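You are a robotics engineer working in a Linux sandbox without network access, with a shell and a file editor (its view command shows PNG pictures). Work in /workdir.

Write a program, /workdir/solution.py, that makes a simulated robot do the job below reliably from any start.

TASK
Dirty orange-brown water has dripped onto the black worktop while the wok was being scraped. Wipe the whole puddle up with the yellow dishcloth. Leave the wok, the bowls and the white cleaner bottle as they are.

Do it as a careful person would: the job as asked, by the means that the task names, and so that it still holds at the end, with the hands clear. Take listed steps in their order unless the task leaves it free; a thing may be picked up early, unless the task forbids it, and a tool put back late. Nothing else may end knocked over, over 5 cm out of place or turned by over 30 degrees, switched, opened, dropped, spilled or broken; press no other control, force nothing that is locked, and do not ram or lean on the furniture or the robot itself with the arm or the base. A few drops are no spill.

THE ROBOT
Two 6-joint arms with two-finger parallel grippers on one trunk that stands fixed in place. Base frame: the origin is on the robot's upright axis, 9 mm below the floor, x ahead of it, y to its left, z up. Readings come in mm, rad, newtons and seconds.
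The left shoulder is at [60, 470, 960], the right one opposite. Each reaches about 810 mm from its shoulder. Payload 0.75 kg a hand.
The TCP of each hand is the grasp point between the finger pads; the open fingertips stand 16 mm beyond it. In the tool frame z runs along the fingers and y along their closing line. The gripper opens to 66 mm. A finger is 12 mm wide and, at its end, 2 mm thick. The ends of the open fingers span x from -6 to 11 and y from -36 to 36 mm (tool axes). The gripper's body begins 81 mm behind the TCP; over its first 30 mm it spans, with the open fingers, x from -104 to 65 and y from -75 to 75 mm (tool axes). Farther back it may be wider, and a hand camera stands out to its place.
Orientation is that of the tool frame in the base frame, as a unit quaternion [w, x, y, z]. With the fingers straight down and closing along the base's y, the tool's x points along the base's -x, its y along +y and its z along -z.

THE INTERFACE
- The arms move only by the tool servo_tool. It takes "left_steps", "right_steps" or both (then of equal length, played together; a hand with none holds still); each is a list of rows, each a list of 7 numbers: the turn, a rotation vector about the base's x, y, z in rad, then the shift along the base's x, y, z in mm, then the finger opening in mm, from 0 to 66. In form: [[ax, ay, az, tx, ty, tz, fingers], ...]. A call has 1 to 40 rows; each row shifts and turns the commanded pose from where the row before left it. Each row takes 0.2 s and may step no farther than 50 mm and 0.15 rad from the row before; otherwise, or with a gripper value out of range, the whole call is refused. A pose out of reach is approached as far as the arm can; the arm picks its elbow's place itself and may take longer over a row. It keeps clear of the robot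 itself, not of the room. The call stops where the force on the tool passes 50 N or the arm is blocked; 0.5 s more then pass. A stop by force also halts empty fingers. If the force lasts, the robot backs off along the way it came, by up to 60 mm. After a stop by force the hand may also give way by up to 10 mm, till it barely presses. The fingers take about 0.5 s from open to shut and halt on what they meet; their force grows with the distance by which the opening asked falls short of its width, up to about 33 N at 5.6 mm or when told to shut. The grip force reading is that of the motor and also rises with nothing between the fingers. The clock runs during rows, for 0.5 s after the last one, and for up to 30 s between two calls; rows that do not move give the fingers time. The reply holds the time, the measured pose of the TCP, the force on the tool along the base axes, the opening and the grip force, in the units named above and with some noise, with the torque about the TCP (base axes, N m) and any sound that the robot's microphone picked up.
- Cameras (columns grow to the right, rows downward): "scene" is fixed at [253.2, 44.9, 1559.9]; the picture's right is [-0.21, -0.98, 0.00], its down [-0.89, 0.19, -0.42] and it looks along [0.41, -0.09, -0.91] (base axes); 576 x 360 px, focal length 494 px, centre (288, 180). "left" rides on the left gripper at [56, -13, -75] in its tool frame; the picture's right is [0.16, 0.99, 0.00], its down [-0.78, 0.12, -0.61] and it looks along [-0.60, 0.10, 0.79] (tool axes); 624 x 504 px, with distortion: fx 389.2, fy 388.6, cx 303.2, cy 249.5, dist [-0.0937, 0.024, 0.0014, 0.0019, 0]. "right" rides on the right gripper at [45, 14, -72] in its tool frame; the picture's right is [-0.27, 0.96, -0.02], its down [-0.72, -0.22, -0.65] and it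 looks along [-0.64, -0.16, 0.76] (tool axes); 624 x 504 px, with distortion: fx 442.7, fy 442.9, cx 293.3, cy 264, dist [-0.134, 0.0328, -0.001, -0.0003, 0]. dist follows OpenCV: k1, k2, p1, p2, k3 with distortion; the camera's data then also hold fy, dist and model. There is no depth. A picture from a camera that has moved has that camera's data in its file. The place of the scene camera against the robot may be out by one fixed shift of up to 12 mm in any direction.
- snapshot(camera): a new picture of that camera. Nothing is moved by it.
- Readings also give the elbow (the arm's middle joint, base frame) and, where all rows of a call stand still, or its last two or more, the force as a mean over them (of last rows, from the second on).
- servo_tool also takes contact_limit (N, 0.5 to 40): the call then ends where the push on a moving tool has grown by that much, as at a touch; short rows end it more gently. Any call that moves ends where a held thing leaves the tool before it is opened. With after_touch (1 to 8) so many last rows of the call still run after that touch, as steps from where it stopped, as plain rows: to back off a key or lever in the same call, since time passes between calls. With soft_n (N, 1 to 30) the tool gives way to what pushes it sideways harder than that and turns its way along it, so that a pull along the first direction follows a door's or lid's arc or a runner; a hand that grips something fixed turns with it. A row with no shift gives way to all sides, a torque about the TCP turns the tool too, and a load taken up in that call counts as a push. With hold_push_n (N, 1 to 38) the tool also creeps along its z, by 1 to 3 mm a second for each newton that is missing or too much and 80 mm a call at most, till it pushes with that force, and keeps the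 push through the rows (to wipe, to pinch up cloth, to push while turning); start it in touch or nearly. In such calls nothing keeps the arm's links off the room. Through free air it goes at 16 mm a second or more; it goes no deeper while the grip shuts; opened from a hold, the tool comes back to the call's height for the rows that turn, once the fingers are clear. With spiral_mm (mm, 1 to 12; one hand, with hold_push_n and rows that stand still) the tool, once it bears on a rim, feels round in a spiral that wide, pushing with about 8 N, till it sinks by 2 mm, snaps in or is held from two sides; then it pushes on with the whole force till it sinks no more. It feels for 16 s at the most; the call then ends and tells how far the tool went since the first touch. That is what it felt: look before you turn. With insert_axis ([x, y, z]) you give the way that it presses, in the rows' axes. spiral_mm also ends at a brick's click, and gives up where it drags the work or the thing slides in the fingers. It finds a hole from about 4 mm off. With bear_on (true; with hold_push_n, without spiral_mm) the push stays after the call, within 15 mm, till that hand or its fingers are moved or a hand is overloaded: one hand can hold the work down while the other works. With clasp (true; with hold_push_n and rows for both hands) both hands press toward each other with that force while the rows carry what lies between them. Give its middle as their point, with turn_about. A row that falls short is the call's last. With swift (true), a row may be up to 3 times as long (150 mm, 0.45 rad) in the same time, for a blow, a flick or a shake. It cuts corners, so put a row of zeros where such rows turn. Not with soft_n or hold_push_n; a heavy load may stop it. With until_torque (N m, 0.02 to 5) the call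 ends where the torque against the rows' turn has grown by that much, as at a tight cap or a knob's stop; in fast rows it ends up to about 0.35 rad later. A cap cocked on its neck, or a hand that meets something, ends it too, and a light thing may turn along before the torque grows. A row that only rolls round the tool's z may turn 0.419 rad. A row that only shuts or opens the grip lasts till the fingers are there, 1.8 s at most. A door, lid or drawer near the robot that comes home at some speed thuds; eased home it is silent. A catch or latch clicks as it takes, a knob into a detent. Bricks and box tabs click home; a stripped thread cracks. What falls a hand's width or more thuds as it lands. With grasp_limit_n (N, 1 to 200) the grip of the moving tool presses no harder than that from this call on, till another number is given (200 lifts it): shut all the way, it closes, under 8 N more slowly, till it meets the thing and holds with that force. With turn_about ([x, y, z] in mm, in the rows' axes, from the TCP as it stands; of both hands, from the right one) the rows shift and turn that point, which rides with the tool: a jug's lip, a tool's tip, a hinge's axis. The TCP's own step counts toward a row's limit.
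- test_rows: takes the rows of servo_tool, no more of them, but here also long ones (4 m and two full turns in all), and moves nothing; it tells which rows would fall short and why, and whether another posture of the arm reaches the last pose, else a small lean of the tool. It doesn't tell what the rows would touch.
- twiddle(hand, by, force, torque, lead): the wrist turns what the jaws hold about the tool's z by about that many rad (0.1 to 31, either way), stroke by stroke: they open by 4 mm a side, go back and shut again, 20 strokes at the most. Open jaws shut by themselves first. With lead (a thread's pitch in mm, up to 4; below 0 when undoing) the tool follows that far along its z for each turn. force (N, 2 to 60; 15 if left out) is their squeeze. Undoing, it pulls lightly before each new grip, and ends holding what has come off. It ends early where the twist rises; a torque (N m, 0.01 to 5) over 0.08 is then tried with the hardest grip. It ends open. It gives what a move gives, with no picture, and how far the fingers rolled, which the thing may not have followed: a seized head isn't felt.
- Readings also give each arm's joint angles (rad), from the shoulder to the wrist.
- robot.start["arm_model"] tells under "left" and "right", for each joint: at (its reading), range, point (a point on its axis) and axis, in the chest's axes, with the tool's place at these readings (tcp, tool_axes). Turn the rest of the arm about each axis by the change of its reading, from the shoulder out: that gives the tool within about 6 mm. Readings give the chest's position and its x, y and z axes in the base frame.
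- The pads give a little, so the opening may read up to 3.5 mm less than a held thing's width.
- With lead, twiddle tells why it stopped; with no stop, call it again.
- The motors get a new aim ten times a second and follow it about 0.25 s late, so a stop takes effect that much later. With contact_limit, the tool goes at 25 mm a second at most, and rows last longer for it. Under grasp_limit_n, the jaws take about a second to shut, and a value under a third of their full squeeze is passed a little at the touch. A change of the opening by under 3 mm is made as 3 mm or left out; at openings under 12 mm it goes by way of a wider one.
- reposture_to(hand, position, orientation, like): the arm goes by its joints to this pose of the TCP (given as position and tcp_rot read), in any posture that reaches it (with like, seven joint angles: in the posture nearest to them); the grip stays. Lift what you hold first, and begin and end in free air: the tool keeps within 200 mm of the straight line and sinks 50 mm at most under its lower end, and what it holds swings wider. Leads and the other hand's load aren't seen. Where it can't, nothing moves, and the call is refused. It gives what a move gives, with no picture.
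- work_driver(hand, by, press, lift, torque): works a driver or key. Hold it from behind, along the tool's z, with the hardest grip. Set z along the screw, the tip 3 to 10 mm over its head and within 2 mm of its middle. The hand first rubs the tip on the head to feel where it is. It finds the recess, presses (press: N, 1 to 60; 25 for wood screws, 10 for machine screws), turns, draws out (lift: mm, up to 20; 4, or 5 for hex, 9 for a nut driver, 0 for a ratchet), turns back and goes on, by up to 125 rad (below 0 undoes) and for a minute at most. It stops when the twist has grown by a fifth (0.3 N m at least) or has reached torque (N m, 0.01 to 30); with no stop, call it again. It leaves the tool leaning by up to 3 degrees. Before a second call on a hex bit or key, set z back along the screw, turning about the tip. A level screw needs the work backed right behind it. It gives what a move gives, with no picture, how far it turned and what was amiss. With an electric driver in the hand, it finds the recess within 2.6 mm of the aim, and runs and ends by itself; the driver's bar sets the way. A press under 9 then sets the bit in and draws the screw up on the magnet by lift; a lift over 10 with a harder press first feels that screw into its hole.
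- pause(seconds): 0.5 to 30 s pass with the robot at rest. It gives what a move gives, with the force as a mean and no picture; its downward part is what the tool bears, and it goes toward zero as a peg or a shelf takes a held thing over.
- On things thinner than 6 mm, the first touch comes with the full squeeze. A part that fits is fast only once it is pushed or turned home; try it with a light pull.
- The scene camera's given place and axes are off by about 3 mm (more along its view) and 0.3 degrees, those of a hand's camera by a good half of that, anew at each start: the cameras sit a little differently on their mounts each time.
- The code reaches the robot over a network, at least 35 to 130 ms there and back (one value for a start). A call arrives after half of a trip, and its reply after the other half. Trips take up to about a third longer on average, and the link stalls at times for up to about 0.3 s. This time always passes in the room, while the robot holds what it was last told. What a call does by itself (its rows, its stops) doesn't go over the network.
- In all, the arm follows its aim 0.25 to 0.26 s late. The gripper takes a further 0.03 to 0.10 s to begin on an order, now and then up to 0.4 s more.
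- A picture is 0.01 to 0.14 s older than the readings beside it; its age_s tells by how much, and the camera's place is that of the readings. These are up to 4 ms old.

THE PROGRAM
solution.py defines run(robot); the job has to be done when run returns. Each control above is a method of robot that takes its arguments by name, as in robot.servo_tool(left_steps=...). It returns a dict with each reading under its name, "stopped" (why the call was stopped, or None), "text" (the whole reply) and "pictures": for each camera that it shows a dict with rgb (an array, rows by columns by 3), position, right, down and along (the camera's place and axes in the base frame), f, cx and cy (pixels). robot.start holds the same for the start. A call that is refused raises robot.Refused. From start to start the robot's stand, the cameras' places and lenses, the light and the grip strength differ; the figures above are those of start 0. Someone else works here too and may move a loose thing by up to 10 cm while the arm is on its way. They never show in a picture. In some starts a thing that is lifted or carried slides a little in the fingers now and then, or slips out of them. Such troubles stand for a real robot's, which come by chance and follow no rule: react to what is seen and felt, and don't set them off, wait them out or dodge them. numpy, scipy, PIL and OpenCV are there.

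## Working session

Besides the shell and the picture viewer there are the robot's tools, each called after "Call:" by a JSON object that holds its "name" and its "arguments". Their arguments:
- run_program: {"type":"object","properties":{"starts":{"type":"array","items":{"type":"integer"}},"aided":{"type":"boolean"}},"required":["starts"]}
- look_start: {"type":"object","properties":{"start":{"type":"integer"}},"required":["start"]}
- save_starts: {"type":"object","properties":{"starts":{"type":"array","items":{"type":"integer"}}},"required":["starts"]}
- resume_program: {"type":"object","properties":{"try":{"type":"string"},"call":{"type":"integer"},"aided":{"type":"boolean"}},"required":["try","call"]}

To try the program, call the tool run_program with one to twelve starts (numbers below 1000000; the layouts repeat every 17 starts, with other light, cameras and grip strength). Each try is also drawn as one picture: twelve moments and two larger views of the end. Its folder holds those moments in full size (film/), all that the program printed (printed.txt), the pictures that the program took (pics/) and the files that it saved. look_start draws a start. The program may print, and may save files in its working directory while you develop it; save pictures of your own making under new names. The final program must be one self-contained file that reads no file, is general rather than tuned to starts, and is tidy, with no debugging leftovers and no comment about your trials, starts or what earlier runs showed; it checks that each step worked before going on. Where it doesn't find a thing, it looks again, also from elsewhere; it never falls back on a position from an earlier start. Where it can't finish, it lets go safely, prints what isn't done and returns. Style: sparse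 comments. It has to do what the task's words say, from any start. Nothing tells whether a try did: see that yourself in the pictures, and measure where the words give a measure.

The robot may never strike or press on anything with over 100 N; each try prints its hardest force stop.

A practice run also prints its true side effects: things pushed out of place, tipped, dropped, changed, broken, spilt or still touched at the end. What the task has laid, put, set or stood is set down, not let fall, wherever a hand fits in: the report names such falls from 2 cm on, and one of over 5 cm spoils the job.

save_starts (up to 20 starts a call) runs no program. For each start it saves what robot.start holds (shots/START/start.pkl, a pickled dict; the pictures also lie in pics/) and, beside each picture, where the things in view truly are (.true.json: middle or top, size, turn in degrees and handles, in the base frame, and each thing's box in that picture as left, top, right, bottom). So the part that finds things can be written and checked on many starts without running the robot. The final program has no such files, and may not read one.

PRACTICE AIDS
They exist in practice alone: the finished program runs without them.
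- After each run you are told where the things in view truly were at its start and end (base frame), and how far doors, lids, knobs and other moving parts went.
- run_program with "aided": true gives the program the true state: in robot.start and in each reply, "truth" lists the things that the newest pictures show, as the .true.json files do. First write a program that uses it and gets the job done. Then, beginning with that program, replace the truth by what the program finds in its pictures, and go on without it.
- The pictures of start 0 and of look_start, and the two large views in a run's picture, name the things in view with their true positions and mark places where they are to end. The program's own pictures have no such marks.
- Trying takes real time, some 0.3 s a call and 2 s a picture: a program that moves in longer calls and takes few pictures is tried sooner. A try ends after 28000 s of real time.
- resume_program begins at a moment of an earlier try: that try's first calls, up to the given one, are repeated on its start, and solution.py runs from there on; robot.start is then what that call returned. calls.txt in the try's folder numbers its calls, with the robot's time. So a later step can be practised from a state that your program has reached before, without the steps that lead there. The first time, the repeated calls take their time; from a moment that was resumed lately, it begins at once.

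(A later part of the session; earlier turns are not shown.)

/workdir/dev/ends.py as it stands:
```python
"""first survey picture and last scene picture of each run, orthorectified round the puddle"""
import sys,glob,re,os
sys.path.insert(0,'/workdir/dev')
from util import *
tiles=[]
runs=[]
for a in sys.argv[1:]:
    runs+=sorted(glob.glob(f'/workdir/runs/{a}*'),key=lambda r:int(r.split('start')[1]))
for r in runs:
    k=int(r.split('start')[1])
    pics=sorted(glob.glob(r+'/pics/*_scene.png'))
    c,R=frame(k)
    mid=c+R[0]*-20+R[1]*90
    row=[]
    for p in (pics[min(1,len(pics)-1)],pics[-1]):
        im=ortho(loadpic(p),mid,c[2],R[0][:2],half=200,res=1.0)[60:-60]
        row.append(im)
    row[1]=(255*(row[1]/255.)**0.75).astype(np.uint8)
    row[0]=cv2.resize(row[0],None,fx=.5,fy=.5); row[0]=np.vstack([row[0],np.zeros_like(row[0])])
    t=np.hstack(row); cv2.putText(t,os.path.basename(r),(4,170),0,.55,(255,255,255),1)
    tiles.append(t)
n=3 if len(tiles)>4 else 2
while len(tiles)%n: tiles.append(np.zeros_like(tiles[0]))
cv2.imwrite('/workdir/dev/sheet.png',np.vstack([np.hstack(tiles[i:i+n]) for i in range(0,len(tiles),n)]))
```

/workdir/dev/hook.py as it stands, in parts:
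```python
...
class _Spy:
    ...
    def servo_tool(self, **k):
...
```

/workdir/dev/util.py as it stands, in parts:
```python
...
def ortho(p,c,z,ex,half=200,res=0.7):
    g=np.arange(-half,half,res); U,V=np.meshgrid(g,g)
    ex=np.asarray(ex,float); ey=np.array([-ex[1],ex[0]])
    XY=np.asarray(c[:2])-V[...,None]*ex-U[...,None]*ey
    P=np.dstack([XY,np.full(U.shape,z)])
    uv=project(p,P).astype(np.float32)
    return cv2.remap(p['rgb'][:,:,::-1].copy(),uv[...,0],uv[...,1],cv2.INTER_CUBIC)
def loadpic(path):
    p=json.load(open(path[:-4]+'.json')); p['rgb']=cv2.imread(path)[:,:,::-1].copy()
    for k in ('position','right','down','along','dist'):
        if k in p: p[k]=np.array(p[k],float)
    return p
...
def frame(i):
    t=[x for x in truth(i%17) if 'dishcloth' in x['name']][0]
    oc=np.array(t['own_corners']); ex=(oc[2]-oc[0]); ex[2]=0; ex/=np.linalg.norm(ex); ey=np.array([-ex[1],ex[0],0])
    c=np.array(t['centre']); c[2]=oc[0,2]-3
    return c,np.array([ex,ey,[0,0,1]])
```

```bash
cd /workdir && sed -n 344,528p solution.py
```

```text
                & (norm((wrist - self.shoulder)[..., :2]) > 170)
                & (bend > 0.28) & (bend < 2.0) & (under > -0.4 * np.sin(bend)))

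    @staticmethod
    def fingers(opening):
        one = np.array([[2, 1, 10, 9], [0, 6, -10, 16], [14, 10, -30, 15], [-14, 10, -30, 15],
                        [22, 15, -52, 18], [-22, 15, -52, 18]]) + [0, opening / 2, 0, 0]
        return np.vstack([one, one * [1, -1, 1, 1]])

    def spheres(self, tips, turn, opening, whole_arm=False):
        plate = [[x, y, -85, 21] for x, y in product((-24, 24), (-58, -20, 20, 58))]
        body = [[-62, 0, -112, 22], [-90, 0, -108, 28], [0, 0, -135, 42], [0, 0, -170, 42]]
        local = np.vstack([self.fingers(opening), plate, body, [*self.camera["position"], 17]])
        elbow, wrist = self.joints(tips, turn)
        links = [wrist + share * (elbow - wrist) for share in np.arange(0, 1.01 if whole_arm else 0.4, 0.125)]
        if whole_arm:
            links += [elbow + share * (self.shoulder - elbow) for share in np.arange(0.125, 1.01, 0.125)]
        centres = [tips[..., None, :] + turn.apply(local[:, :3] - TIP * UP), np.stack(links, -2)]
        return np.concatenate(centres, -2), np.r_[local[:, 3], np.full(len(links), 45.0)]

    def finger_spheres(self, tip, turn):
        local = self.fingers(self.opening)
        return tip + turn.apply(local[:, :3] - TIP * UP), local[:, 3]

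    def camera_at(self, tip, turn):
        return placed(self.camera, turn, tip + turn.apply(self.camera["position"] - TIP * UP))


class Roadmap:
    """The poses (x, y, heading, tilt) in which one hand can work on the worktop, and the ways between them."""

    SCALE = SPACING / np.array([SPACING, SPACING, SWING, LEAN])

    def __init__(self, top, hand, spots, margin, failures):
        self.top, self.hand = top, hand
        found = []
        for swing, tilt in product(SWING * np.arange(-9, 10), TILTS):
            heading = bearing(top.focus - hand.shoulder[:2]) + swing
            turn = facing(heading, tilt)
            way = way_out(at(spots, top.z + 15), turn)
            way = way[:, hand.reaches(way, turn).all(0)]
            room = np.minimum(top.clearance(*hand.spheres(way[0], turn, 8.0)),
                              top.clearance(*hand.spheres(way[1:], turn, OPEN)).min(0))
            found.append(np.column_stack([way[0, :, :2], np.tile([heading, tilt], (len(room), 1)), room])[room > 10])
        found = np.vstack(found)
        self.poses, self.room = found[:, :4], found[:, 4]
        for pose in failures:
            self.room = np.minimum(self.room, 10 + 0.6 * norm((self.poses - pose) * self.SCALE))
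        self.linked = self.free = np.zeros(len(found), bool)
        if len(found):
            points, lack = self.poses * self.SCALE, np.maximum(margin - self.room, 0)
            a, b = cKDTree(points).query_pairs(1.5 * SPACING, output_type="ndarray").T
            effort = norm(points[a] - points[b]) * (1 + 0.15 * (lack[a] + lack[b]))
            self.graph = sparse.csr_matrix((effort, (a, b)), shape=(len(points),) * 2)
            groups = connected_components(self.graph, directed=False)[1]
            self.linked = groups == np.bincount(groups).argmax()
            self.free = self.linked & (lack == 0)

    def shortfall(self, points):
        return cKDTree(np.unique(self.poses[self.free, :2], axis=0)).query(points)[0]

    def best_grasp(self, homeward):
        """The cost and the pose of the best pinch: well inside the cloth and clear of everything."""
        top, xy = self.top, self.poses[:, :2]
        depth = distance_to(~top.cloth)
        on_cloth = self.linked & (depth[top.cell(xy)] > min(18, 0.6 * depth.max()))
        if not (on_cloth.any() and self.free.any()):
            return np.inf, None
        poses, xy = self.poses[on_cloth], xy[on_cloth]
        side = OPEN / 2 * toward(poses[:, 2] + np.pi / 2).T
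        footing = np.minimum(depth[top.cell(xy + side)], depth[top.cell(xy - side)])
        cost = (2 * np.maximum(28 - self.room[on_cloth], 0) - np.minimum(footing, 22)
                - 0.7 * np.minimum(depth[top.cell(xy)], 45) + 0.4 * self.shortfall(xy + homeward)
                + 0.08 * norm(xy - top.focus) + 30 * np.sin(poses[:, 3]) ** 2)
        return cost.min(), poses[cost.argmin()]

    def route(self, start, goal, step):
        """Evenly spaced poses from the start to the free pose nearest the goal, whose angles may be left out."""
        first = np.where(self.linked, norm((self.poses - start) * self.SCALE), np.inf).argmin()
        effort, before = dijkstra(self.graph, directed=False, indices=first, return_predecessors=True)
        miss = norm((self.poses[:, :len(goal)] - goal) * [1, 1, 60, 20][:len(goal)])
        chain = [np.where(self.free, miss + 0.15 * effort + 12 * np.sin(self.poses[:, 3]) ** 2, np.inf).argmin()]
        while chain[-1] != first:
            chain.append(before[chain[-1]])
        path = np.vstack([start, self.poses[chain[-2::-1] or chain]])
        run_up = np.r_[0, np.cumsum(norm(np.diff(path, axis=0) * self.SCALE))]
        marks = np.linspace(0, run_up[-1], int(run_up[-1] / step) + 2)[1:]
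        return np.column_stack([np.interp(marks, run_up, column) for column in path.T])


class Job:
    def __init__(self, robot):
        self.robot = robot
        pictures = robot.start["pictures"]
        self.hands = [Hand(name, robot.start) for name in ("left", "right")]
        self.balance = {name: white_balance(picture["rgb"]) for name, picture in pictures.items()}
        self.top = Worktop(pictures["scene"])
        self.scene = self.lookout = self.home = None
        self.hand = self.roadmap = self.pose = None
        self.level, self.lowest = self.top.z + 10, np.inf
        self.surveyed, self.wipes, self.failures = False, 0, []

    # Moving

    def play(self, rows, may_stop=False, **options):
        """Plays each hand's rows and tells why they were stopped, if they were."""
        count, stopped = max(map(len, rows.values())), None
        rows = {hand: steps + hand.still(count - len(steps)) for hand, steps in rows.items()}
        for first in range(0, count, 40):
            part = {hand.name + "_steps": steps[first:first + 40] for hand, steps in rows.items()}
            try:
                reply = self.robot.servo_tool(**part, **options)
            except self.robot.Refused as refusal:
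                stopped = str(refusal)
                break
            for hand in self.hands:
                hand.read(reply)
            stopped = reply["stopped"] or ("a pose is out of reach" if "out of reach" in reply["text"] else None)
            if stopped:
                break
        if not stopped and any(norm(hand.tcp - hand.aim) > 70 for hand in rows):
            stopped = "the arm didn't follow"
        if stopped:
            for hand in rows:
                hand.aim = hand.tcp
                hand.aim_turn = hand.aim_turn if "contact_limit" in options else hand.turn
            if not may_stop:
                raise Retry(stopped)
        return stopped

    def move(self, rows, **options):
        return self.play({self.hand: rows}, **options)

    def press(self, rows):
        self.move(rows, hold_push_n=PRESS, insert_axis=[0, 0, -1])
        self.hand.aim = at(self.hand.aim, self.hand.tcp[2] - PRESS_SAG)

    def rise(self, hand):
        """Rows that take a hand up, drawing it in as far as its reach demands."""
        homeward = at(unit((hand.shoulder - hand.tip)[:2]), 0)
        tips = at(hand.tip, self.top.z + TRAVEL + 15) + np.arange(0, 121, 20)[:, None] * homeward
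        reached = hand.reaches(tips, hand.turn)
        return hand.rows(tips[reached.argmax() if reached.any() else 2], hand.aim_turn, 35) + hand.still(1)

    def travel(self, poses):
        """Takes hands to poses high over the worktop."""
        rows = {}
        for hand, (tip, turn) in poses.items():
            hand.opening = 66.0
            if norm(tip - hand.tip) > 25 or (turn * hand.turn.inv()).magnitude() > 0.1:
                rows[hand] = self.rise(hand) if hand.tip[2] < self.top.z + TALLEST + 25 else []
                rows[hand] += hand.rows(tip, turn, 40)
        if rows:
            self.play(rows)

    # Looking

    def picture(self, camera):
        return self.robot.snapshot(camera=camera)["pictures"][camera]

    def sight_lines(self):
        """Points round the work, each with how much it matters to see it."""
        top = self.top
        if top.puddle.any():
            gap = np.minimum(distance_to(top.puddle), 3 * distance_to(top.cloth))
            gap += 3 * np.maximum(-top.inland(top.xy) - 40, 0)
        else:
            gap = distance_to(top.cloth | top.around(top.focus, 150))
        points, gap = top.grid[::10, ::10], gap[::10, ::10]
        return points[gap < 220], np.exp(-gap[gap < 220] / 60)

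    def parking(self, hand):
        points, weights = self.sight_lines()
        eye, turn = self.robot.start["pictures"]["scene"]["position"], facing(0, 0)

        def cost(tip):
            centres, radii = hand.spheres(tip, turn, 66.0, whole_arm=True)
            return (weights @ blocked(eye, points, centres, radii + 10) + 0.01 * norm(tip - hand.tip)
                    + 0.1 * max(420 - norm(tip[:2] - self.top.focus), 0))

        outward = np.sign(hand.shoulder[1])
        return min((at(hand.shoulder[:2] + 240 * toward(outward * angle), self.top.z + PARK)
                    for angle in np.radians(np.arange(-60, 61, 15))), key=cost), turn

    def vantage(self, hand):
```

View /workdir/dev/sheet.png

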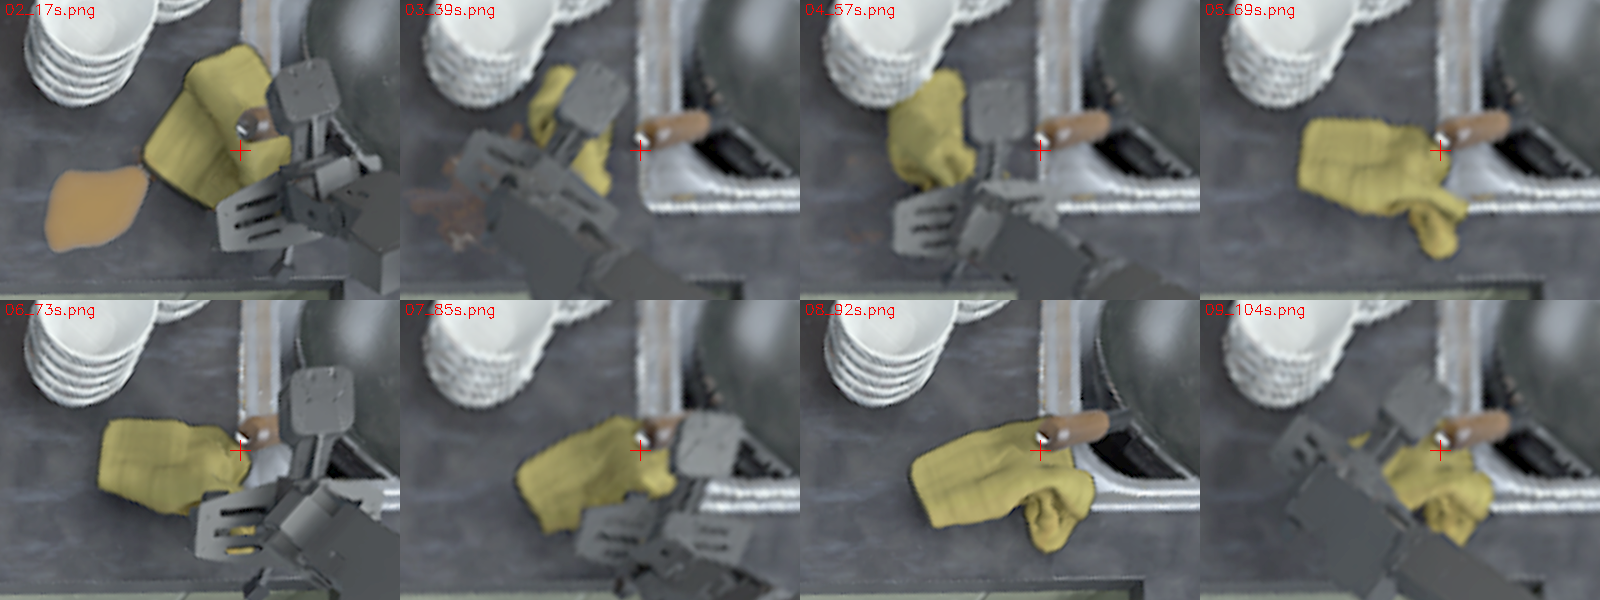

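```bash
cd /workdir && cat runs/023_start219/calls.txt | tail -12; cd dev; python3 - <<'EOF'
from util import *
c,R=frame(219); print(c,R)
EOF
cp master.py solution_v6.py
```

```text
18 38.5 s servo_tool
19 39.5 s servo_tool
20 45.2 s servo_tool
21 46.2 s servo_tool
22 51.8 s servo_tool
23 52.8 s servo_tool
24 56.8 s servo_tool
25 56.8 s snapshot
26 58.4 s servo_tool
27 61.2 s servo_tool
28 63.4 s servo_tool
29 63.5 s snapshot
[ 457. -136.  752.] [[ 1.  -0.1  0. ]
 [ 0.1  1.   0. ]
 [ 0.   0.   1. ]]
```

```bash
cd /workdir && cat > solution.py <<'EOF'
import numpy as np


def run(robot):
    s = robot.pause(seconds=0.5)
    hand = min(("left", "right"), key=lambda h: s[h + "_gripper_width"])
    key = hand + "_steps"
    print(hand, s[hand + "_position"], s[hand + "_gripper_width"])
    robot.servo_tool(**{key: [[0, 0, 0, -4, 0, 12, 0]] * 4 + [[0, 0, 0, -5, -14, 0, 0]] * 7})
    robot.snapshot(camera="scene")
    robot.servo_tool(**{key: [[0, 0, 0, 0, 0, -8, 0]] * 3 + [[0, 0, 0, 0, 0, 0, 50]] * 3
                        + [[0, 0, 0, -8, 0, 30, 50]] * 8 + [[0, 0, 0, 0, -30 if hand == "right" else 40, 0, 50]] * 7})
    robot.snapshot(camera="scene")
EOF
```

```text
(no output)
```

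Call:
{"name": "resume_program", "arguments": {"try": "023_start219", "call": 25}}

```text
start 219: the program ran to its end; ended at 66 s after 5 calls; force stops 0; side effects: none; picture: runs/024_start219/film.png
truly, at the start (base frame, mm): yellow dishcloth middle [457.0, -136.0, 761.0], its own corners [[353.0, -135.0, 755.0], [428.0, -225.0, 758.0], [564.0, -154.0, 758.0], [482.0, -45.0, 755.0]], 73% lying open; pot cleaner nozzle cap middle [429.0, 176.0, 931.0], turned -137.0 degrees; pot cleaner bottle middle [429.0, 176.0, 840.0], turned -137.0 degrees; rose-pattern rice bowl middle [549.0, 21.0, 848.0], turned 55.0 degrees; rose-pattern rice bowl middle [549.0, 21.0, 831.0], turned 175.0 degrees; rose-pattern rice bowl middle [549.0, 21.0, 814.0], turned -95.0 degrees; rose-pattern rice bowl middle [549.0, 21.0, 797.0], turned 175.0 degrees; rose-pattern rice bowl middle [549.0, 21.0, 780.0], turned 145.0 degrees; white soup bowl middle [620.0, 226.0, 852.0], turned 98.0 degrees; white soup bowl middle [620.0, 226.0, 835.0], turned -142.0 degrees; plain rice bowl middle [623.0, -68.0, 874.0], turned 25.0 degrees; white soup bowl middle [620.0, 226.0, 818.0], turned -52.0 degrees; plain rice bowl middle [623.0, -68.0, 856.0], turned -125.0 degrees; white soup bowl middle [620.0, 226.0, 801.0], turned -142.0 degrees; plain rice bowl middle [623.0, -68.0, 837.0], turned 25.0 degrees; white soup bowl middle [620.0, 226.0, 784.0], turned -172.0 degrees
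truly, at the end (base frame, mm): yellow dishcloth middle [392.0, -205.0, 766.0], its own corners [[316.0, -267.0, 755.0], [402.0, -288.0, 758.0], [479.0, -151.0, 759.0], [387.0, -127.0, 755.0]], 55% lying open; pot cleaner nozzle cap middle [429.0, 176.0, 931.0], turned -137.0 degrees; pot cleaner bottle middle [429.0, 176.0, 840.0], turned -137.0 degrees; tap spout middle [665.0, -525.0, 1024.0], turned to 0.0 degrees (shut 0.0, open 45.0); white soup bowl middle [620.0, 226.0, 852.0], turned 98.0 degrees; dish soap pump middle [561.0, -786.0, 957.0], slid to -0.0 (shut 0.0, open 13.0); white soup bowl middle [620.0, 226.0, 835.0], turned -142.0 degrees
truly, parts that move: tap spout turns from 0 (shut) to 45 (open) degrees: 0 at the start, 0 to 0 on the way, 0 at the end; dish soap pump slides from 0 (shut) to 13 (open) mm: -0 at the start, -0 to -0 on the way, -0 at the end
right [409.6, -141.1, 777.8] 4.1
```

```bash
cd /workdir && cp dev/master.py solution.py && ls -d runs/024* && ls runs/024*/pics
```

```text
runs/024_start219
033_scene.json
033_scene.png
036_scene.json
036_scene.png
038_scene.json
038_scene.png
```

```bash
cd /workdir/dev && python3 - <<'EOF'
from util import *
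import glob
c,R=frame(219); t=[]
a=sorted(glob.glob('/workdir/runs/023_start219/pics/*_scene.png'))
for f in [a[1],a[-1],'/workdir/runs/024_start219/pics/036_scene.png','/workdir/runs/024_start219/pics/038_scene.png']:
    t.append((255*(ortho(loadpic(f),c+R[1]*80,c[2],R[0][:2],half=180,res=.8)/255.)**.7).astype(np.uint8))
cv2.imwrite('sheet.png',np.hstack(t))
EOF
cmp master.py ../solution.py && echo restored
```

```text
restored
```

View /workdir/dev/sheet.png

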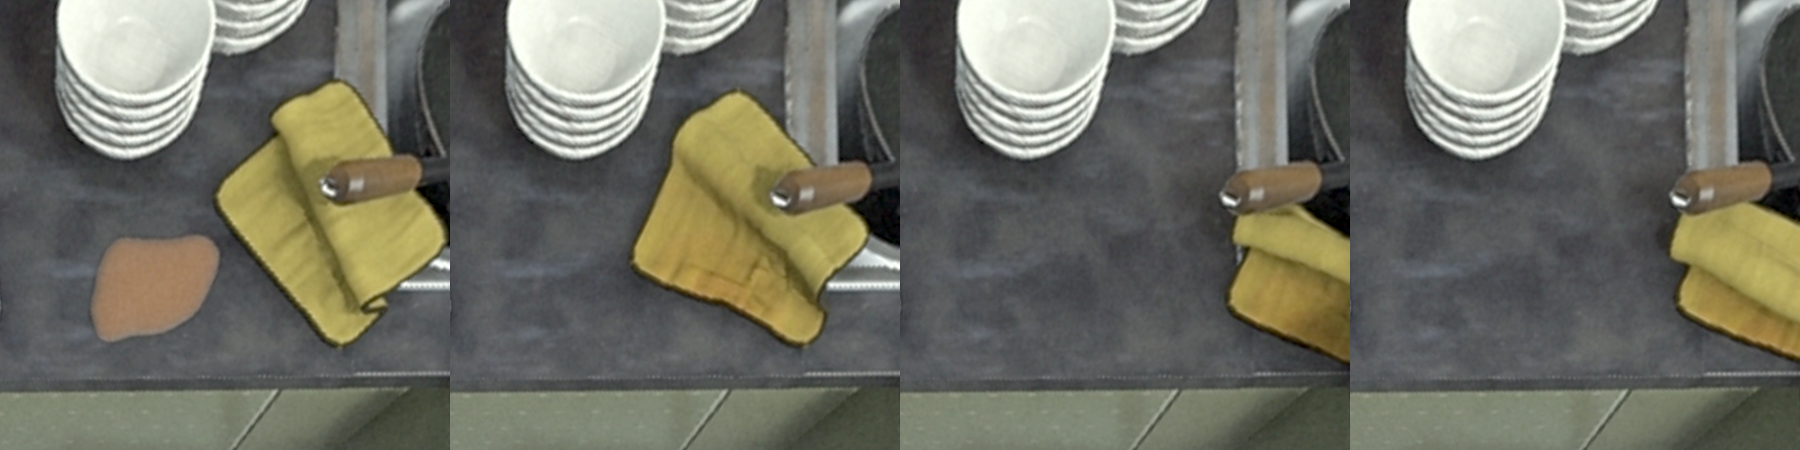

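Call:
{"name": "run_program", "arguments": {"starts": [307,309,310,313,314,316,317,5001,77777,123456,400003,999983]}}

```text
start 307: the program ran to its end; ended at 75 s after 38 calls; force stops 0; side effects: none; picture: runs/025_start307/film.png
truly, at the start (base frame, mm): yellow dishcloth middle [478.0, -48.0, 767.0], its own corners [[376.0, -64.0, 760.0], [464.0, -141.0, 763.0], [586.0, -48.0, 763.0], [488.0, 46.0, 760.0]], 73% lying open; pot cleaner nozzle cap middle [451.0, 239.0, 936.0], turned -116.0 degrees; pot cleaner bottle middle [451.0, 239.0, 845.0], turned -116.0 degrees; rose-pattern rice bowl middle [543.0, 123.0, 853.0], turned 65.0 degrees; rose-pattern rice bowl middle [543.0, 123.0, 836.0], turned -175.0 degrees; rose-pattern rice bowl middle [543.0, 123.0, 819.0], turned -85.0 degrees; rose-pattern rice bowl middle [543.0, 123.0, 802.0], turned -175.0 degrees; rose-pattern rice bowl middle [543.0, 123.0, 785.0], turned 155.0 degrees; plain rice bowl middle [631.0, 47.0, 879.0], turned 35.0 degrees; plain rice bowl middle [631.0, 47.0, 861.0], turned -115.0 degrees; white soup bowl middle [608.0, 311.0, 857.0], turned 15.0 degrees; white soup bowl middle [608.0, 311.0, 840.0], turned 135.0 degrees; plain rice bowl middle [631.0, 47.0, 842.0], turned 35.0 degrees; glass bowl middle [666.0, 170.0, 853.0], turned 65.0 degrees; white soup bowl middle [608.0, 311.0, 823.0], turned -135.0 degrees; plain rice bowl middle [631.0, 47.0, 824.0], turned 95.0 degrees
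truly, at the end (base frame, mm): yellow dishcloth middle [458.0, -37.0, 769.0], its own corners [[399.0, -125.0, 760.0], [459.0, -107.0, 774.0], [541.0, 26.0, 768.0], [482.0, -20.0, 759.0]], 49% lying open; pot cleaner nozzle cap middle [451.0, 239.0, 936.0], turned -116.0 degrees; pot cleaner bottle middle [451.0, 239.0, 845.0], turned -116.0 degrees; rose-pattern rice bowl middle [543.0, 123.0, 853.0], turned 65.0 degrees; rose-pattern rice bowl middle [543.0, 123.0, 836.0], turned -175.0 degrees
truly, parts that move: right pan cupboard door turns from 0 (shut) to 88 (open) degrees: 0 at the start, 0 to 0 on the way, 0 at the end
The puddle is wiped up.

start 309: the program ran to its end; ended at 87 s after 38 calls; force stops 0; side effects: none; picture: runs/025_start309/film.png
truly, at the start (base frame, mm): yellow dishcloth middle [473.0, -52.0, 763.0], its own corners [[369.0, -60.0, 756.0], [452.0, -143.0, 759.0], [581.0, -60.0, 760.0], [489.0, 41.0, 756.0]], 73% lying open; pot cleaner nozzle cap middle [489.0, 349.0, 932.0], turned -120.0 degrees; rose-pattern rice bowl middle [550.0, 114.0, 849.0], turned 61.0 degrees; rose-pattern rice bowl middle [550.0, 114.0, 832.0], turned -179.0 degrees; rose-pattern rice bowl middle [550.0, 114.0, 815.0], turned -89.0 degrees; rose-pattern rice bowl middle [550.0, 114.0, 798.0], turned -179.0 degrees; pot cleaner bottle middle [489.0, 349.0, 841.0], turned -120.0 degrees; rose-pattern rice bowl middle [550.0, 114.0, 781.0], turned 151.0 degrees; black wok middle [546.0, -186.0, 700.0], turned 119.0 degrees; plain rice bowl middle [632.0, 32.0, 876.0], turned 31.0 degrees; plain rice bowl middle [632.0, 32.0, 857.0], turned -119.0 degrees; plain rice bowl middle [632.0, 32.0, 839.0], turned 31.0 degrees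; white soup bowl middle [617.0, 289.0, 853.0], turned 40.0 degrees; plain rice bowl middle [632.0, 32.0, 820.0], turned 91.0 degrees; white soup bowl middle [617.0, 289.0, 836.0], turned 160.0 degrees; plain rice bowl middle [632.0, 32.0, 802.0], turned 91.0 degrees
truly, at the end (base frame, mm): yellow dishcloth middle [466.0, -51.0, 765.0], its own corners [[392.0, -110.0, 756.0], [417.0, -99.0, 760.0], [552.0, -44.0, 757.0], [421.0, 28.0, 756.0]], 57% lying open; pot cleaner nozzle cap middle [489.0, 349.0, 932.0], turned -120.0 degrees; pot cleaner bottle middle [489.0, 349.0, 841.0], turned -120.0 degrees; white soup bowl middle [617.0, 289.0, 853.0], turned 40.0 degrees; white soup bowl middle [617.0, 289.0, 836.0], turned 160.0 degrees; white soup bowl middle [617.0, 289.0, 819.0], turned -110.0 degrees
The puddle is wiped up.

start 310: the program ran to its end; ended at 66 s after 27 calls; force stops 0; side effects: none; picture: runs/025_start310/film.png
truly, at the start (base frame, mm): yellow dishcloth middle [518.0, 7.0, 768.0], its own corners [[414.0, -4.0, 761.0], [499.0, -85.0, 764.0], [626.0, 3.0, 764.0], [531.0, 101.0, 761.0]], 73% lying open; pot cleaner nozzle cap middle [491.0, 305.0, 937.0], turned -36.0 degrees; pot cleaner bottle middle [491.0, 305.0, 846.0], turned -36.0 degrees; rose-pattern rice bowl middle [589.0, 175.0, 854.0], turned 63.0 degrees; rose-pattern rice bowl middle [589.0, 175.0, 837.0], turned -177.0 degrees; rose-pattern rice bowl middle [589.0, 175.0, 820.0], turned -87.0 degrees; rose-pattern rice bowl middle [589.0, 175.0, 803.0], turned -177.0 degrees; rose-pattern rice bowl middle [589.0, 175.0, 786.0], turned 153.0 degrees; plain rice bowl middle [674.0, 96.0, 881.0], turned 33.0 degrees; plain rice bowl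 middle [674.0, 96.0, 862.0], turned -117.0 degrees; plain rice bowl middle [674.0, 96.0, 844.0], turned 33.0 degrees; glass bowl middle [714.0, 218.0, 854.0], turned 63.0 degrees; white soup bowl middle [683.0, 381.0, 858.0], turned 24.0 degrees; plain rice bowl middle [674.0, 96.0, 825.0], turned 93.0 degrees; glass bowl middle [714.0, 218.0, 837.0], turned -177.0 degrees; white soup bowl middle [683.0, 381.0, 841.0], turned 144.0 degrees
truly, at the end (base frame, mm): yellow dishcloth middle [501.0, 35.0, 773.0], its own corners [[420.0, -27.0, 763.0], [473.0, 6.0, 761.0], [607.0, 62.0, 763.0], [453.0, 106.0, 761.0]], 56% lying open; pot cleaner nozzle cap middle [491.0, 305.0, 937.0], turned -36.0 degrees; pot cleaner bottle middle [491.0, 305.0, 846.0], turned -36.0 degrees; white soup bowl middle [683.0, 381.0, 858.0], turned 24.0 degrees
The puddle is wiped up.

start 313: the program ran to its end; ended at 93 s after 40 calls; force stops 0; side effects: none; picture: runs/025_start313/film.png
truly, at the start (base frame, mm): yellow dishcloth middle [465.0, -29.0, 759.0], its own corners [[362.0, -43.0, 752.0], [448.0, -122.0, 755.0], [573.0, -31.0, 755.0], [476.0, 65.0, 752.0]], 73% lying open; pot cleaner nozzle cap middle [389.0, 305.0, 928.0], turned -73.0 degrees; pot cleaner bottle middle [389.0, 305.0, 837.0], turned -73.0 degrees; rose-pattern rice bowl middle [533.0, 140.0, 845.0], turned 64.0 degrees; rose-pattern rice bowl middle [533.0, 140.0, 828.0], turned -176.0 degrees; rose-pattern rice bowl middle [533.0, 140.0, 811.0], turned -86.0 degrees; rose-pattern rice bowl middle [533.0, 140.0, 794.0], turned -176.0 degrees; rose-pattern rice bowl middle [533.0, 140.0, 777.0], turned 154.0 degrees; plain rice bowl middle [619.0, 62.0, 871.0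], turned 34.0 degrees; plain rice bowl middle [619.0, 62.0, 853.0], turned -116.0 degrees; plain rice bowl middle [619.0, 62.0, 834.0], turned 34.0 degrees; plain rice bowl middle [619.0, 62.0, 816.0], turned 94.0 degrees; white soup bowl middle [574.0, 350.0, 849.0], turned 83.0 degrees; black wok middle [545.0, -159.0, 696.0], turned 123.0 degrees; plain rice bowl middle [619.0, 62.0, 798.0], turned 94.0 degrees; white soup bowl middle [574.0, 350.0, 832.0], turned -157.0 degrees
truly, at the end (base frame, mm): yellow dishcloth middle [443.0, -4.0, 760.0], its own corners [[352.0, -54.0, 753.0], [473.0, -83.0, 755.0], [537.0, 60.0, 752.0], [386.0, 53.0, 752.0]], 68% lying open; pot cleaner nozzle cap middle [389.0, 305.0, 928.0], turned -73.0 degrees; pot cleaner bottle middle [389.0, 305.0, 837.0], turned -73.0 degrees; white soup bowl middle [574.0, 350.0, 849.0], turned 83.0 degrees; white soup bowl middle [574.0, 350.0, 832.0], turned -157.0 degrees; white soup bowl middle [574.0, 350.0, 815.0], turned -67.0 degrees; white soup bowl middle [574.0, 350.0, 798.0], turned -157.0 degrees; white soup bowl middle [574.0, 350.0, 781.0], turned 173.0 degrees
truly, parts that move: right pan cupboard door turns from 0 (shut) to 88 (open) degrees: 0 at the start, 0 to 0 on the way, 0 at the end
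The puddle is wiped up.

start 314: the program ran to its end; ended at 92 s after 40 calls; force stops 0; side effects: none; picture: runs/025_start314/film.png
truly, at the start (base frame, mm): yellow dishcloth middle [456.0, -136.0, 759.0], its own corners [[353.0, -144.0, 752.0], [434.0, -228.0, 755.0], [564.0, -145.0, 755.0], [474.0, -43.0, 752.0]], 73% lying open; pot cleaner nozzle cap middle [438.0, 255.0, 928.0], turned -119.0 degrees; pot cleaner bottle middle [438.0, 255.0, 837.0], turned -119.0 degrees; rose-pattern rice bowl middle [526.0, 43.0, 845.0], turned 38.0 degrees; rose-pattern rice bowl middle [526.0, 43.0, 828.0], turned 158.0 degrees; tap spout middle [695.0, -507.0, 1021.0], turned to 0.0 degrees (shut 0.0, open 45.0); rose-pattern rice bowl middle [526.0, 43.0, 811.0], turned -112.0 degrees; black wok middle [528.0, -271.0, 696.0], turned 119.0 degrees; rose-pattern rice bowl middle [526.0, 43.0, 794.0], turned 158.0 degrees; plain rice bowl middle [616.0, -54.0, 872.0], turned 30.0 degrees; rose-pattern rice bowl middle [526.0, 43.0, 777.0], turned 128.0 degrees; plain rice bowl middle [616.0, -54.0, 853.0], turned -120.0 degrees; plain rice bowl middle [616.0, -54.0, 835.0], turned 30.0 degrees; plain rice bowl middle [616.0, -54.0, 816.0], turned 90.0 degrees; white soup bowl middle [612.0, 215.0, 849.0], turned 78.0 degrees; plain rice bowl middle [616.0, -54.0, 798.0], turned 90.0 degrees
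truly, at the end (base frame, mm): yellow dishcloth middle [447.0, -131.0, 763.0], its own corners [[364.0, -160.0, 756.0], [441.0, -199.0, 757.0], [540.0, -81.0, 752.0], [417.0, -116.0, 752.0]], 44% lying open; pot cleaner nozzle cap middle [438.0, 255.0, 928.0], turned -119.0 degrees; pot cleaner bottle middle [438.0, 255.0, 837.0], turned -119.0 degrees; tap spout middle [695.0, -507.0, 1021.0], turned to 0.0 degrees (shut 0.0, open 45.0); white soup bowl middle [612.0, 215.0, 849.0], turned 78.0 degrees; white soup bowl middle [612.0, 215.0, 832.0], turned -162.0 degrees
truly, parts that move: tap spout turns from 0 (shut) to 45 (open) degrees: 0 at the start, 0 to 0 on the way, 0 at the end
The puddle is wiped up.

start 316: the program ran to its end; ended at 63 s after 25 calls; force stops 0; side effects: none; picture: runs/025_start316/film.png
truly, at the start (base frame, mm): yellow dishcloth middle [439.0, -175.0, 757.0], its own corners [[335.0, -172.0, 751.0], [408.0, -264.0, 754.0], [545.0, -195.0, 754.0], [466.0, -84.0, 751.0]], 73% lying open; pot cleaner nozzle cap middle [423.0, 210.0, 927.0], turned -36.0 degrees; pot cleaner bottle middle [423.0, 210.0, 836.0], turned -36.0 degrees; tap spout middle [640.0, -567.0, 1019.0], turned to 0.0 degrees (shut 0.0, open 45.0); rose-pattern rice bowl middle [533.0, -19.0, 844.0], turned 54.0 degrees; rose-pattern rice bowl middle [533.0, -19.0, 827.0], turned 174.0 degrees; rose-pattern rice bowl middle [533.0, -19.0, 810.0], turned -96.0 degrees; rose-pattern rice bowl middle [533.0, -19.0, 793.0], turned 174.0 degrees; rose-pattern rice bowl middle [533.0, -19.0, 776.0], turned 144.0 degrees; plain rice bowl middle [606.0, -109.0, 870.0], turned 24.0 degrees; plain rice bowl middle [606.0, -109.0,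 852.0], turned -126.0 degrees; white soup bowl middle [628.0, 164.0, 848.0], turned 44.0 degrees; white soup bowl middle [628.0, 164.0, 831.0], turned 164.0 degrees; plain rice bowl middle [606.0, -109.0, 833.0], turned 24.0 degrees; black wok middle [497.0, -317.0, 694.0], turned 113.0 degrees; white soup bowl middle [628.0, 164.0, 814.0], turned -106.0 degrees
truly, at the end (base frame, mm): yellow dishcloth middle [437.0, -143.0, 763.0], its own corners [[347.0, -176.0, 752.0], [389.0, -164.0, 750.0], [540.0, -158.0, 751.0], [413.0, -53.0, 750.0]], 58% lying open; pot cleaner nozzle cap middle [423.0, 210.0, 927.0], turned -36.0 degrees; pot cleaner bottle middle [423.0, 210.0, 836.0], turned -36.0 degrees; tap spout middle [640.0, -567.0, 1019.0], turned to 0.0 degrees (shut 0.0, open 45.0); spray bottle middle [365.0, -813.0, 883.0], turned -89.0 degrees; dish soap pump middle [600.0, -790.0, 953.0], slid to -0.0 (shut 0.0, open 13.0)
truly, parts that move: tap spout turns from 0 (shut) to 45 (open) degrees: 0 at the start, 0 to 0 on the way, 0 at the end; spray bottle trigger turns from 0 (shut) to 20 (open) degrees: -0 at the start, -0 to -0 on the way, -0 at the end; dish soap pump slides from 0 (shut) to 13 (open) mm: -0 at the start, -0 to -0 on the way, -0 at the end
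The puddle is wiped up.

start 317: the program ran to its end; ended at 91 s after 38 calls; force stops 0; side effects: none; picture: runs/025_start317/film.png
truly, at the start (base frame, mm): yellow dishcloth middle [553.0, -3.0, 768.0], its own corners [[451.0, -22.0, 761.0], [541.0, -96.0, 764.0], [661.0, 0.0, 764.0], [560.0, 91.0, 761.0]], 73% lying open; pot cleaner nozzle cap middle [534.0, 340.0, 937.0], turned -57.0 degrees; pot cleaner bottle middle [534.0, 340.0, 846.0], turned -57.0 degrees; rose-pattern rice bowl middle [613.0, 169.0, 854.0], turned 66.0 degrees; rose-pattern rice bowl middle [613.0, 169.0, 837.0], turned -174.0 degrees; rose-pattern rice bowl middle [613.0, 169.0, 820.0], turned -84.0 degrees; rose-pattern rice bowl middle [613.0, 169.0, 803.0], turned -174.0 degrees; rose-pattern rice bowl middle [613.0, 169.0, 786.0], turned 156.0 degrees; plain rice bowl middle [702.0, 96.0, 881.0], turned 36.0 degrees; plain rice bowl middle [702.0, 96.0, 862.0], turned -114.0 degrees; plain rice bowl middle [702.0, 96.0, 844.0], turned 36.0 degrees; black wok middle [639.0, -129.0, 705.0], turned 125.0 degrees; plain rice bowl middle [702.0, 96.0, 825.0], turned 96.0 degrees; plain rice bowl middle [702.0, 96.0, 807.0], turned 96.0 degrees
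truly, at the end (base frame, mm): yellow dishcloth middle [521.0, 24.0, 769.0], its own corners [[455.0, -6.0, 764.0], [490.0, -49.0, 762.0], [620.0, 31.0, 761.0], [475.0, 81.0, 761.0]], 52% lying open; pot cleaner nozzle cap middle [534.0, 340.0, 937.0], turned -57.0 degrees; pot cleaner bottle middle [534.0, 340.0, 846.0], turned -57.0 degrees
truly, parts that move: right pan cupboard door turns from 0 (shut) to 88 (open) degrees: 0 at the start, 0 to 0 on the way, 0 at the end
The puddle is wiped up.

start 5001: the program ran to its end; ended at 95 s after 45 calls; force stops 0; side effects: none; picture: runs/025_start5001/film.png
truly, at the start (base frame, mm): yellow dishcloth middle [473.0, -52.0, 763.0], its own corners [[369.0, -60.0, 756.0], [452.0, -143.0, 759.0], [581.0, -60.0, 760.0], [489.0, 41.0, 756.0]], 73% lying open; rose-pattern rice bowl middle [550.0, 114.0, 849.0], turned 61.0 degrees; pot cleaner nozzle cap middle [489.0, 349.0, 932.0], turned -120.0 degrees; rose-pattern rice bowl middle [550.0, 114.0, 832.0], turned -179.0 degrees; rose-pattern rice bowl middle [550.0, 114.0, 815.0], turned -89.0 degrees; rose-pattern rice bowl middle [550.0, 114.0, 798.0], turned -179.0 degrees; rose-pattern rice bowl middle [550.0, 113.0, 781.0], turned 151.0 degrees; pot cleaner bottle middle [489.0, 349.0, 841.0], turned -120.0 degrees; plain rice bowl middle [632.0, 31.0, 876.0], turned 31.0 degrees; plain rice bowl middle [632.0, 31.0, 857.0], turned -119.0 degrees; plain rice bowl middle [632.0, 31.0, 839.0], turned 31.0 degrees; white soup bowl middle [617.0, 289.0, 853.0], turned 40.0 degrees; plain rice bowl middle [632.0, 31.0, 820.0], turned 91.0 degrees; white soup bowl middle [617.0, 289.0, 836.0], turned 160.0 degrees; white soup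 bowl middle [617.0, 289.0, 819.0], turned -110.0 degrees; plain rice bowl middle [632.0, 31.0, 802.0], turned 91.0 degrees
truly, at the end (base frame, mm): yellow dishcloth middle [459.0, -15.0, 768.0], its own corners [[372.0, -68.0, 757.0], [457.0, -70.0, 763.0], [558.0, 29.0, 757.0], [402.0, 43.0, 756.0]], 62% lying open; rose-pattern rice bowl middle [550.0, 114.0, 849.0], turned 61.0 degrees; rose-pattern rice bowl middle [550.0, 114.0, 832.0], turned -179.0 degrees
The puddle is wiped up.

start 77777: the program ran to its end; ended at 88 s after 36 calls; force stops 0; side effects: none; picture: runs/025_start77777/film.png
truly, at the start (base frame, mm): yellow dishcloth middle [433.0, -43.0, 765.0], its own corners [[330.0, -56.0, 758.0], [417.0, -135.0, 761.0], [541.0, -44.0, 761.0], [444.0, 51.0, 758.0]], 73% lying open; pot cleaner nozzle cap middle [363.0, 274.0, 934.0], turned -34.0 degrees; pot cleaner bottle middle [363.0, 274.0, 843.0], turned -34.0 degrees; rose-pattern rice bowl middle [489.0, 132.0, 851.0], turned 74.0 degrees; rose-pattern rice bowl middle [489.0, 132.0, 834.0], turned -166.0 degrees; white soup bowl middle [550.0, 294.0, 855.0], turned 7.0 degrees; rose-pattern rice bowl middle [489.0, 132.0, 817.0], turned -76.0 degrees; white soup bowl middle [550.0, 294.0, 838.0], turned 127.0 degrees; rose-pattern rice bowl middle [489.0, 132.0, 800.0], turned -166.0 degrees; white soup bowl middle [550.0, 294.0, 821.0], turned -143.0 degrees; rose-pattern rice bowl middle [489.0, 132.0, 783.0], turned 164.0 degrees; white soup bowl middle [550.0, 294.0, 804.0], turned 127.0 degrees; white soup bowl middle [550.0, 294.0, 787.0], turned 97.0 degrees; glass bowl middle [624.0, 172.0, 851.0], turned 64.0 degrees; glass bowl middle [624.0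, 172.0, 834.0], turned -176.0 degrees; plain rice bowl middle [587.0, 50.0, 877.0], turned 34.0 degrees
truly, at the end (base frame, mm): yellow dishcloth middle [420.0, -3.0, 766.0], its own corners [[334.0, -32.0, 758.0], [451.0, -45.0, 758.0], [467.0, 73.0, 759.0], [391.0, 71.0, 758.0]], 49% lying open; pot cleaner nozzle cap middle [363.0, 274.0, 934.0], turned -34.0 degrees; pot cleaner bottle middle [363.0, 274.0, 843.0], turned -34.0 degrees; white soup bowl middle [550.0, 294.0, 855.0], turned 7.0 degrees; white soup bowl middle [550.0, 294.0, 838.0], turned 127.0 degrees; white soup bowl middle [550.0, 294.0, 821.0], turned -143.0 degrees; white soup bowl middle [550.0, 294.0, 804.0], turned 127.0 degrees; tap spout middle [695.0, -397.0, 1027.0], turned to 0.0 degrees (shut 0.0, open 45.0); white soup bowl middle [550.0, 294.0, 787.0], turned 97.0 degrees; rose-pattern rice bowl middle [489.0, 132.0, 851.0], turned 74.0 degrees
truly, parts that move: tap spout turns from 0 (shut) to 45 (open) degrees: 0 at the start, 0 to 0 on the way, 0 at the end
The puddle is wiped up.

start 123456: the program ran to its end; ended at 91 s after 39 calls; force stops 0; side effects: none; picture: runs/025_start123456/film.png
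truly, at the start (base frame, mm): yellow dishcloth middle [433.0, -43.0, 765.0], its own corners [[330.0, -56.0, 758.0], [417.0, -135.0, 761.0], [541.0, -44.0, 761.0], [444.0, 51.0, 758.0]], 73% lying open; pot cleaner nozzle cap middle [363.0, 274.0, 934.0], turned -34.0 degrees; pot cleaner bottle middle [363.0, 274.0, 843.0], turned -34.0 degrees; rose-pattern rice bowl middle [489.0, 132.0, 851.0], turned 74.0 degrees; rose-pattern rice bowl middle [489.0, 132.0, 834.0], turned -166.0 degrees; rose-pattern rice bowl middle [489.0, 132.0, 817.0], turned -76.0 degrees; rose-pattern rice bowl middle [489.0, 132.0, 800.0], turned -166.0 degrees; rose-pattern rice bowl middle [489.0, 132.0, 783.0], turned 164.0 degrees; plain rice bowl middle [587.0, 50.0, 877.0], turned 34.0 degrees; white soup bowl middle [550.0, 294.0, 855.0], turned 7.0 degrees; plain rice bowl middle [587.0, 50.0, 859.0], turned -116.0 degrees; white soup bowl middle [550.0, 294.0, 838.0], turned 127.0 degrees; black wok middle [513.0, -173.0, 702.0], turned 123.0 degrees; plain rice bowl middle [587.0, 50.0, 840.0], turned 34.0 degrees; white soup bowl middle [550.0, 294.0, 821.0], turned -143.0 degrees; plain rice bowl middle [587.0, 50.0, 822.0], turned 94.0 degrees
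truly, at the end (base frame, mm): yellow dishcloth middle [416.0, -28.0, 767.0], its own corners [[341.0, -78.0, 758.0], [437.0, -109.0, 761.0], [514.0, 26.0, 758.0], [348.0, 33.0, 758.0]], 68% lying open; pot cleaner nozzle cap middle [363.0, 274.0, 934.0], turned -34.0 degrees; pot cleaner bottle middle [363.0, 274.0, 843.0], turned -34.0 degrees; white soup bowl middle [550.0, 294.0, 855.0], turned 7.0 degrees; white soup bowl middle [550.0, 294.0, 838.0], turned 127.0 degrees; white soup bowl middle [550.0, 294.0, 821.0], turned -143.0 degrees; tap spout middle [695.0, -397.0, 1027.0], turned to 0.0 degrees (shut 0.0, open 45.0); white soup bowl middle [550.0, 294.0, 804.0], turned 127.0 degrees; white soup bowl middle [550.0, 294.0, 787.0], turned 97.0 degrees; rose-pattern rice bowl middle [489.0, 132.0, 851.0], turned 74.0 degrees
truly, parts that move: tap spout turns from 0 (shut) to 45 (open) degrees: 0 at the start, 0 to 0 on the way, 0 at the end
The puddle is wiped up.

start 400003: the program ran to its end; ended at 85 s after 36 calls; force stops 0; side effects: none; picture: runs/025_start400003/film.png
truly, at the start (base frame, mm): yellow dishcloth middle [439.0, -175.0, 757.0], its own corners [[335.0, -172.0, 751.0], [408.0, -264.0, 754.0], [545.0, -195.0, 754.0], [466.0, -84.0, 751.0]], 73% lying open; pot cleaner nozzle cap middle [423.0, 210.0, 927.0], turned -36.0 degrees; pot cleaner bottle middle [423.0, 210.0, 836.0], turned -36.0 degrees; rose-pattern rice bowl middle [533.0, -19.0, 844.0], turned 54.0 degrees; rose-pattern rice bowl middle [533.0, -19.0, 827.0], turned 174.0 degrees; rose-pattern rice bowl middle [533.0, -19.0, 810.0], turned -96.0 degrees; plain rice bowl middle [606.0, -109.0, 870.0], turned 24.0 degrees; rose-pattern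 rice bowl middle [533.0, -19.0, 793.0], turned 174.0 degrees; plain rice bowl middle [606.0, -109.0, 852.0], turned -126.0 degrees; rose-pattern rice bowl middle [533.0, -19.0, 776.0], turned 144.0 degrees; plain rice bowl middle [606.0, -109.0, 833.0], turned 24.0 degrees; plain rice bowl middle [606.0, -109.0, 815.0], turned 84.0 degrees; white soup bowl middle [628.0, 164.0, 848.0], turned 44.0 degrees; plain rice bowl middle [606.0, -109.0, 796.0], turned 84.0 degrees; white soup bowl middle [628.0, 164.0, 831.0], turned 164.0 degrees; plain rice bowl middle [606.0, -109.0, 778.0], turned 54.0 degrees
truly, at the end (base frame, mm): yellow dishcloth middle [410.0, -169.0, 761.0], its own corners [[345.0, -186.0, 751.0], [405.0, -207.0, 755.0], [457.0, -92.0, 751.0], [400.0, -136.0, 750.0]], 39% lying open; pot cleaner nozzle cap middle [423.0, 210.0, 927.0], turned -36.0 degrees; spray bottle trigger middle [364.0, -777.0, 973.0], turned to -0.0 degrees (shut 0.0, open 20.0); pot cleaner bottle middle [423.0, 210.0, 836.0], turned -36.0 degrees; tap spout middle [640.0, -567.0, 1019.0], turned to 0.0 degrees (shut 0.0, open 45.0); spray bottle middle [365.0, -813.0, 883.0], turned -89.0 degrees; dish soap pump middle [600.0, -790.0, 953.0], slid to -0.0 (shut 0.0, open 13.0)
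truly, parts that move: tap spout turns from 0 (shut) to 45 (open) degrees: 0 at the start, 0 to 0 on the way, 0 at the end; spray bottle trigger turns from 0 (shut) to 20 (open) degrees: -0 at the start, -0 to -0 on the way, -0 at the end; dish soap pump slides from 0 (shut) to 13 (open) mm: -0 at the start, -0 to -0 on the way, -0 at the end
The puddle is wiped up.

start 999983: the program ran to its end; ended at 73 s after 32 calls; force stops 0; side effects: none; picture: runs/025_start999983/film.png
truly, at the start (base frame, mm): yellow dishcloth middle [519.0, 423.0, 768.0], its own corners [[446.0, 349.0, 762.0], [563.0, 340.0, 765.0], [605.0, 488.0, 765.0], [470.0, 504.0, 762.0]], 73% lying open; pot cleaner nozzle cap middle [251.0, 618.0, 938.0], turned -13.0 degrees; rose-pattern rice bowl middle [451.0, 601.0, 855.0], turned 106.0 degrees; rose-pattern rice bowl middle [451.0, 601.0, 838.0], turned -134.0 degrees; rose-pattern rice bowl middle [451.0, 601.0, 821.0], turned -44.0 degrees; pot cleaner bottle middle [251.0, 618.0, 847.0], turned -13.0 degrees; rose-pattern rice bowl middle [451.0, 601.0, 804.0], turned -134.0 degrees; rose-pattern rice bowl middle [451.0, 601.0, 787.0], turned -164.0 degrees; plain rice bowl middle [583.0, 591.0, 881.0], turned 72.0 degrees; plain rice bowl middle [583.0, 591.0, 863.0], turned -78.0 degrees; plain rice bowl middle [583.0, 591.0, 844.0], turned 72.0 degrees; plain rice bowl middle [583.0, 591.0, 826.0], turned 132.0 degrees; plain rice bowl middle [583.0, 591.0, 807.0], turned 132.0 degrees; plain rice bowl middle [583.0, 591.0, 789.0], turned 102.0 degrees; glass bowl middle [537.0, 710.0, 855.0], turned 102.0 degrees; glass bowl middle [537.0, 710.0, 838.0], turned -138.0 degrees
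truly, at the end (base frame, mm): yellow dishcloth middle [504.0, 423.0, 768.0], its own corners [[470.0, 322.0, 762.0], [536.0, 356.0, 765.0], [582.0, 507.0, 762.0], [415.0, 466.0, 762.0]], 71% lying open; pot cleaner nozzle cap middle [251.0, 618.0, 938.0], turned -13.0 degrees; pot cleaner bottle middle [251.0, 618.0, 847.0], turned -13.0 degrees; rose-pattern rice bowl middle [451.0, 601.0, 855.0], turned 106.0 degrees; rose-pattern rice bowl middle [451.0, 601.0, 838.0], turned -134.0 degrees
truly, parts that move: right pan cupboard door turns from 0 (shut) to 88 (open) degrees: 16.7 at the start, 16.7 to 16.7 on the way, 16.7 at the end
The puddle is wiped up.
```

```bash
cd /workdir && cmp dev/master.py solution.py && python3 dev/wok.py 025 && cp dev/sheet.png dev/a.png && (cd dev && python3 speck.py 025 | cut -c1-95; python3 wet.py 025; python3 corner.py 025) ; python3 dev/ends.py 025
```

```text
025_start307 no view
025_start309  in: s -99.0 w   7.0 l -52.5 hue   0 | out: s  11.7 w   4.2 l  15.0 hue 254 | sd w
025_start310  in: s -99.0 w   4.5 l -43.8 hue   0 | out: s   5.6 w   4.5 l   2.1 hue 302 | sd w
025_start313  in: s  -4.3 w   4.1 l -16.9 hue 242 | out: s -99.0 w   6.1 l -45.8 hue   0 | sd w
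025_start314  in: s   9.3 w   4.4 l   9.8 hue 215 | out: s  14.5 w   4.6 l  19.7 hue 201 | sd w
025_start316  in: s -99.0 w   4.2 l -53.6 hue   0 | out: s   1.5 w   4.5 l  -5.9 hue 354 | sd w
025_start317  in: s -99.0 w   4.6 l -52.0 hue   0 | out: s   9.5 w   4.0 l  10.9 hue 283 | sd w
025_start5001 in: s -99.0 w   6.0 l  18.9 hue  39 | out: s  93.9 w  24.8 l 138.2 hue  47 | sd w
025_start77777 in: s   7.3 w   4.2 l   6.1 hue 272 | out: s   7.3 w   4.6 l   5.5 hue 282 | sd 
025_start123456 in: s   5.2 w   4.0 l   2.4 hue 340 | out: s  11.1 w   4.4 l  13.2 hue  45 | sd
025_start400003 in: s -99.0 w   5.2 l -51.0 hue   0 | out: s  13.1 w   5.3 l  15.6 hue 302 | sd
025_start999983 no view
12
025_start307(hand): []
025_start5001(hand): []
025_start999983(hand): []
025_start123456 puddle mm2 5888 seen dry at end 95.1% with mid pics 95.1% with film 96.8%
025_start307 puddle mm2 0 seen dry at end nan% with mid pics nan% with film nan%
025_start309 puddle mm2 6284 seen dry at end 97.7% with mid pics 98.2% with film 98.3%
025_start310 puddle mm2 5572 seen dry at end 87.3% with mid pics 88.6% with film 99.8%
025_start313 puddle mm2 6004 seen dry at end 92.7% with mid pics 94.9% with film 99.7%
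025_start314 puddle mm2 5288 seen dry at end 98.9% with mid pics 99.4% with film 99.8%
025_start316 puddle mm2 5932 seen dry at end 73.0% with mid pics 73.6% with film 89.3%
025_start317 puddle mm2 5816 seen dry at end 79.2% with mid pics 79.5% with film 81.6%
025_start400003 puddle mm2 5860 seen dry at end 95.6% with mid pics 96.0% with film 98.6%
025_start5001 puddle mm2 5792 seen dry at end 56.5% with mid pics 56.8% with film 56.8%
025_start77777 puddle mm2 6052 seen dry at end 81.0% with mid pics 81.2% with film 89.8%
025_start999983 puddle mm2 5888 seen dry at end 71.0% with mid pics 71.0% with film 71.0%
numpy/_core/fromnumeric.py:3860: RuntimeWarning: Mean of empty slice.
  return _methods._mean(a, axis=axis, dtype=dtype,
numpy/_core/_methods.py:136: RuntimeWarning: invalid value encountered in divide
  ret = um.true_divide(
/workdir/dev/corner.py:27: RuntimeWarning: Mean of empty slice.
  print(r[14:],'puddle mm2',int(S.area(pud)),'seen dry at end %.1f%%'%(100*end[pud].mean()),'with mid pics %.1f%%'%(100*ever[pud].mean()),'with film %.1f%%'%(100*film[pud].mean()))
numpy/_core/_methods.py:144: RuntimeWarning: invalid value encountered in scalar divide
  ret = ret.dtype.type(ret / rcount)
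```

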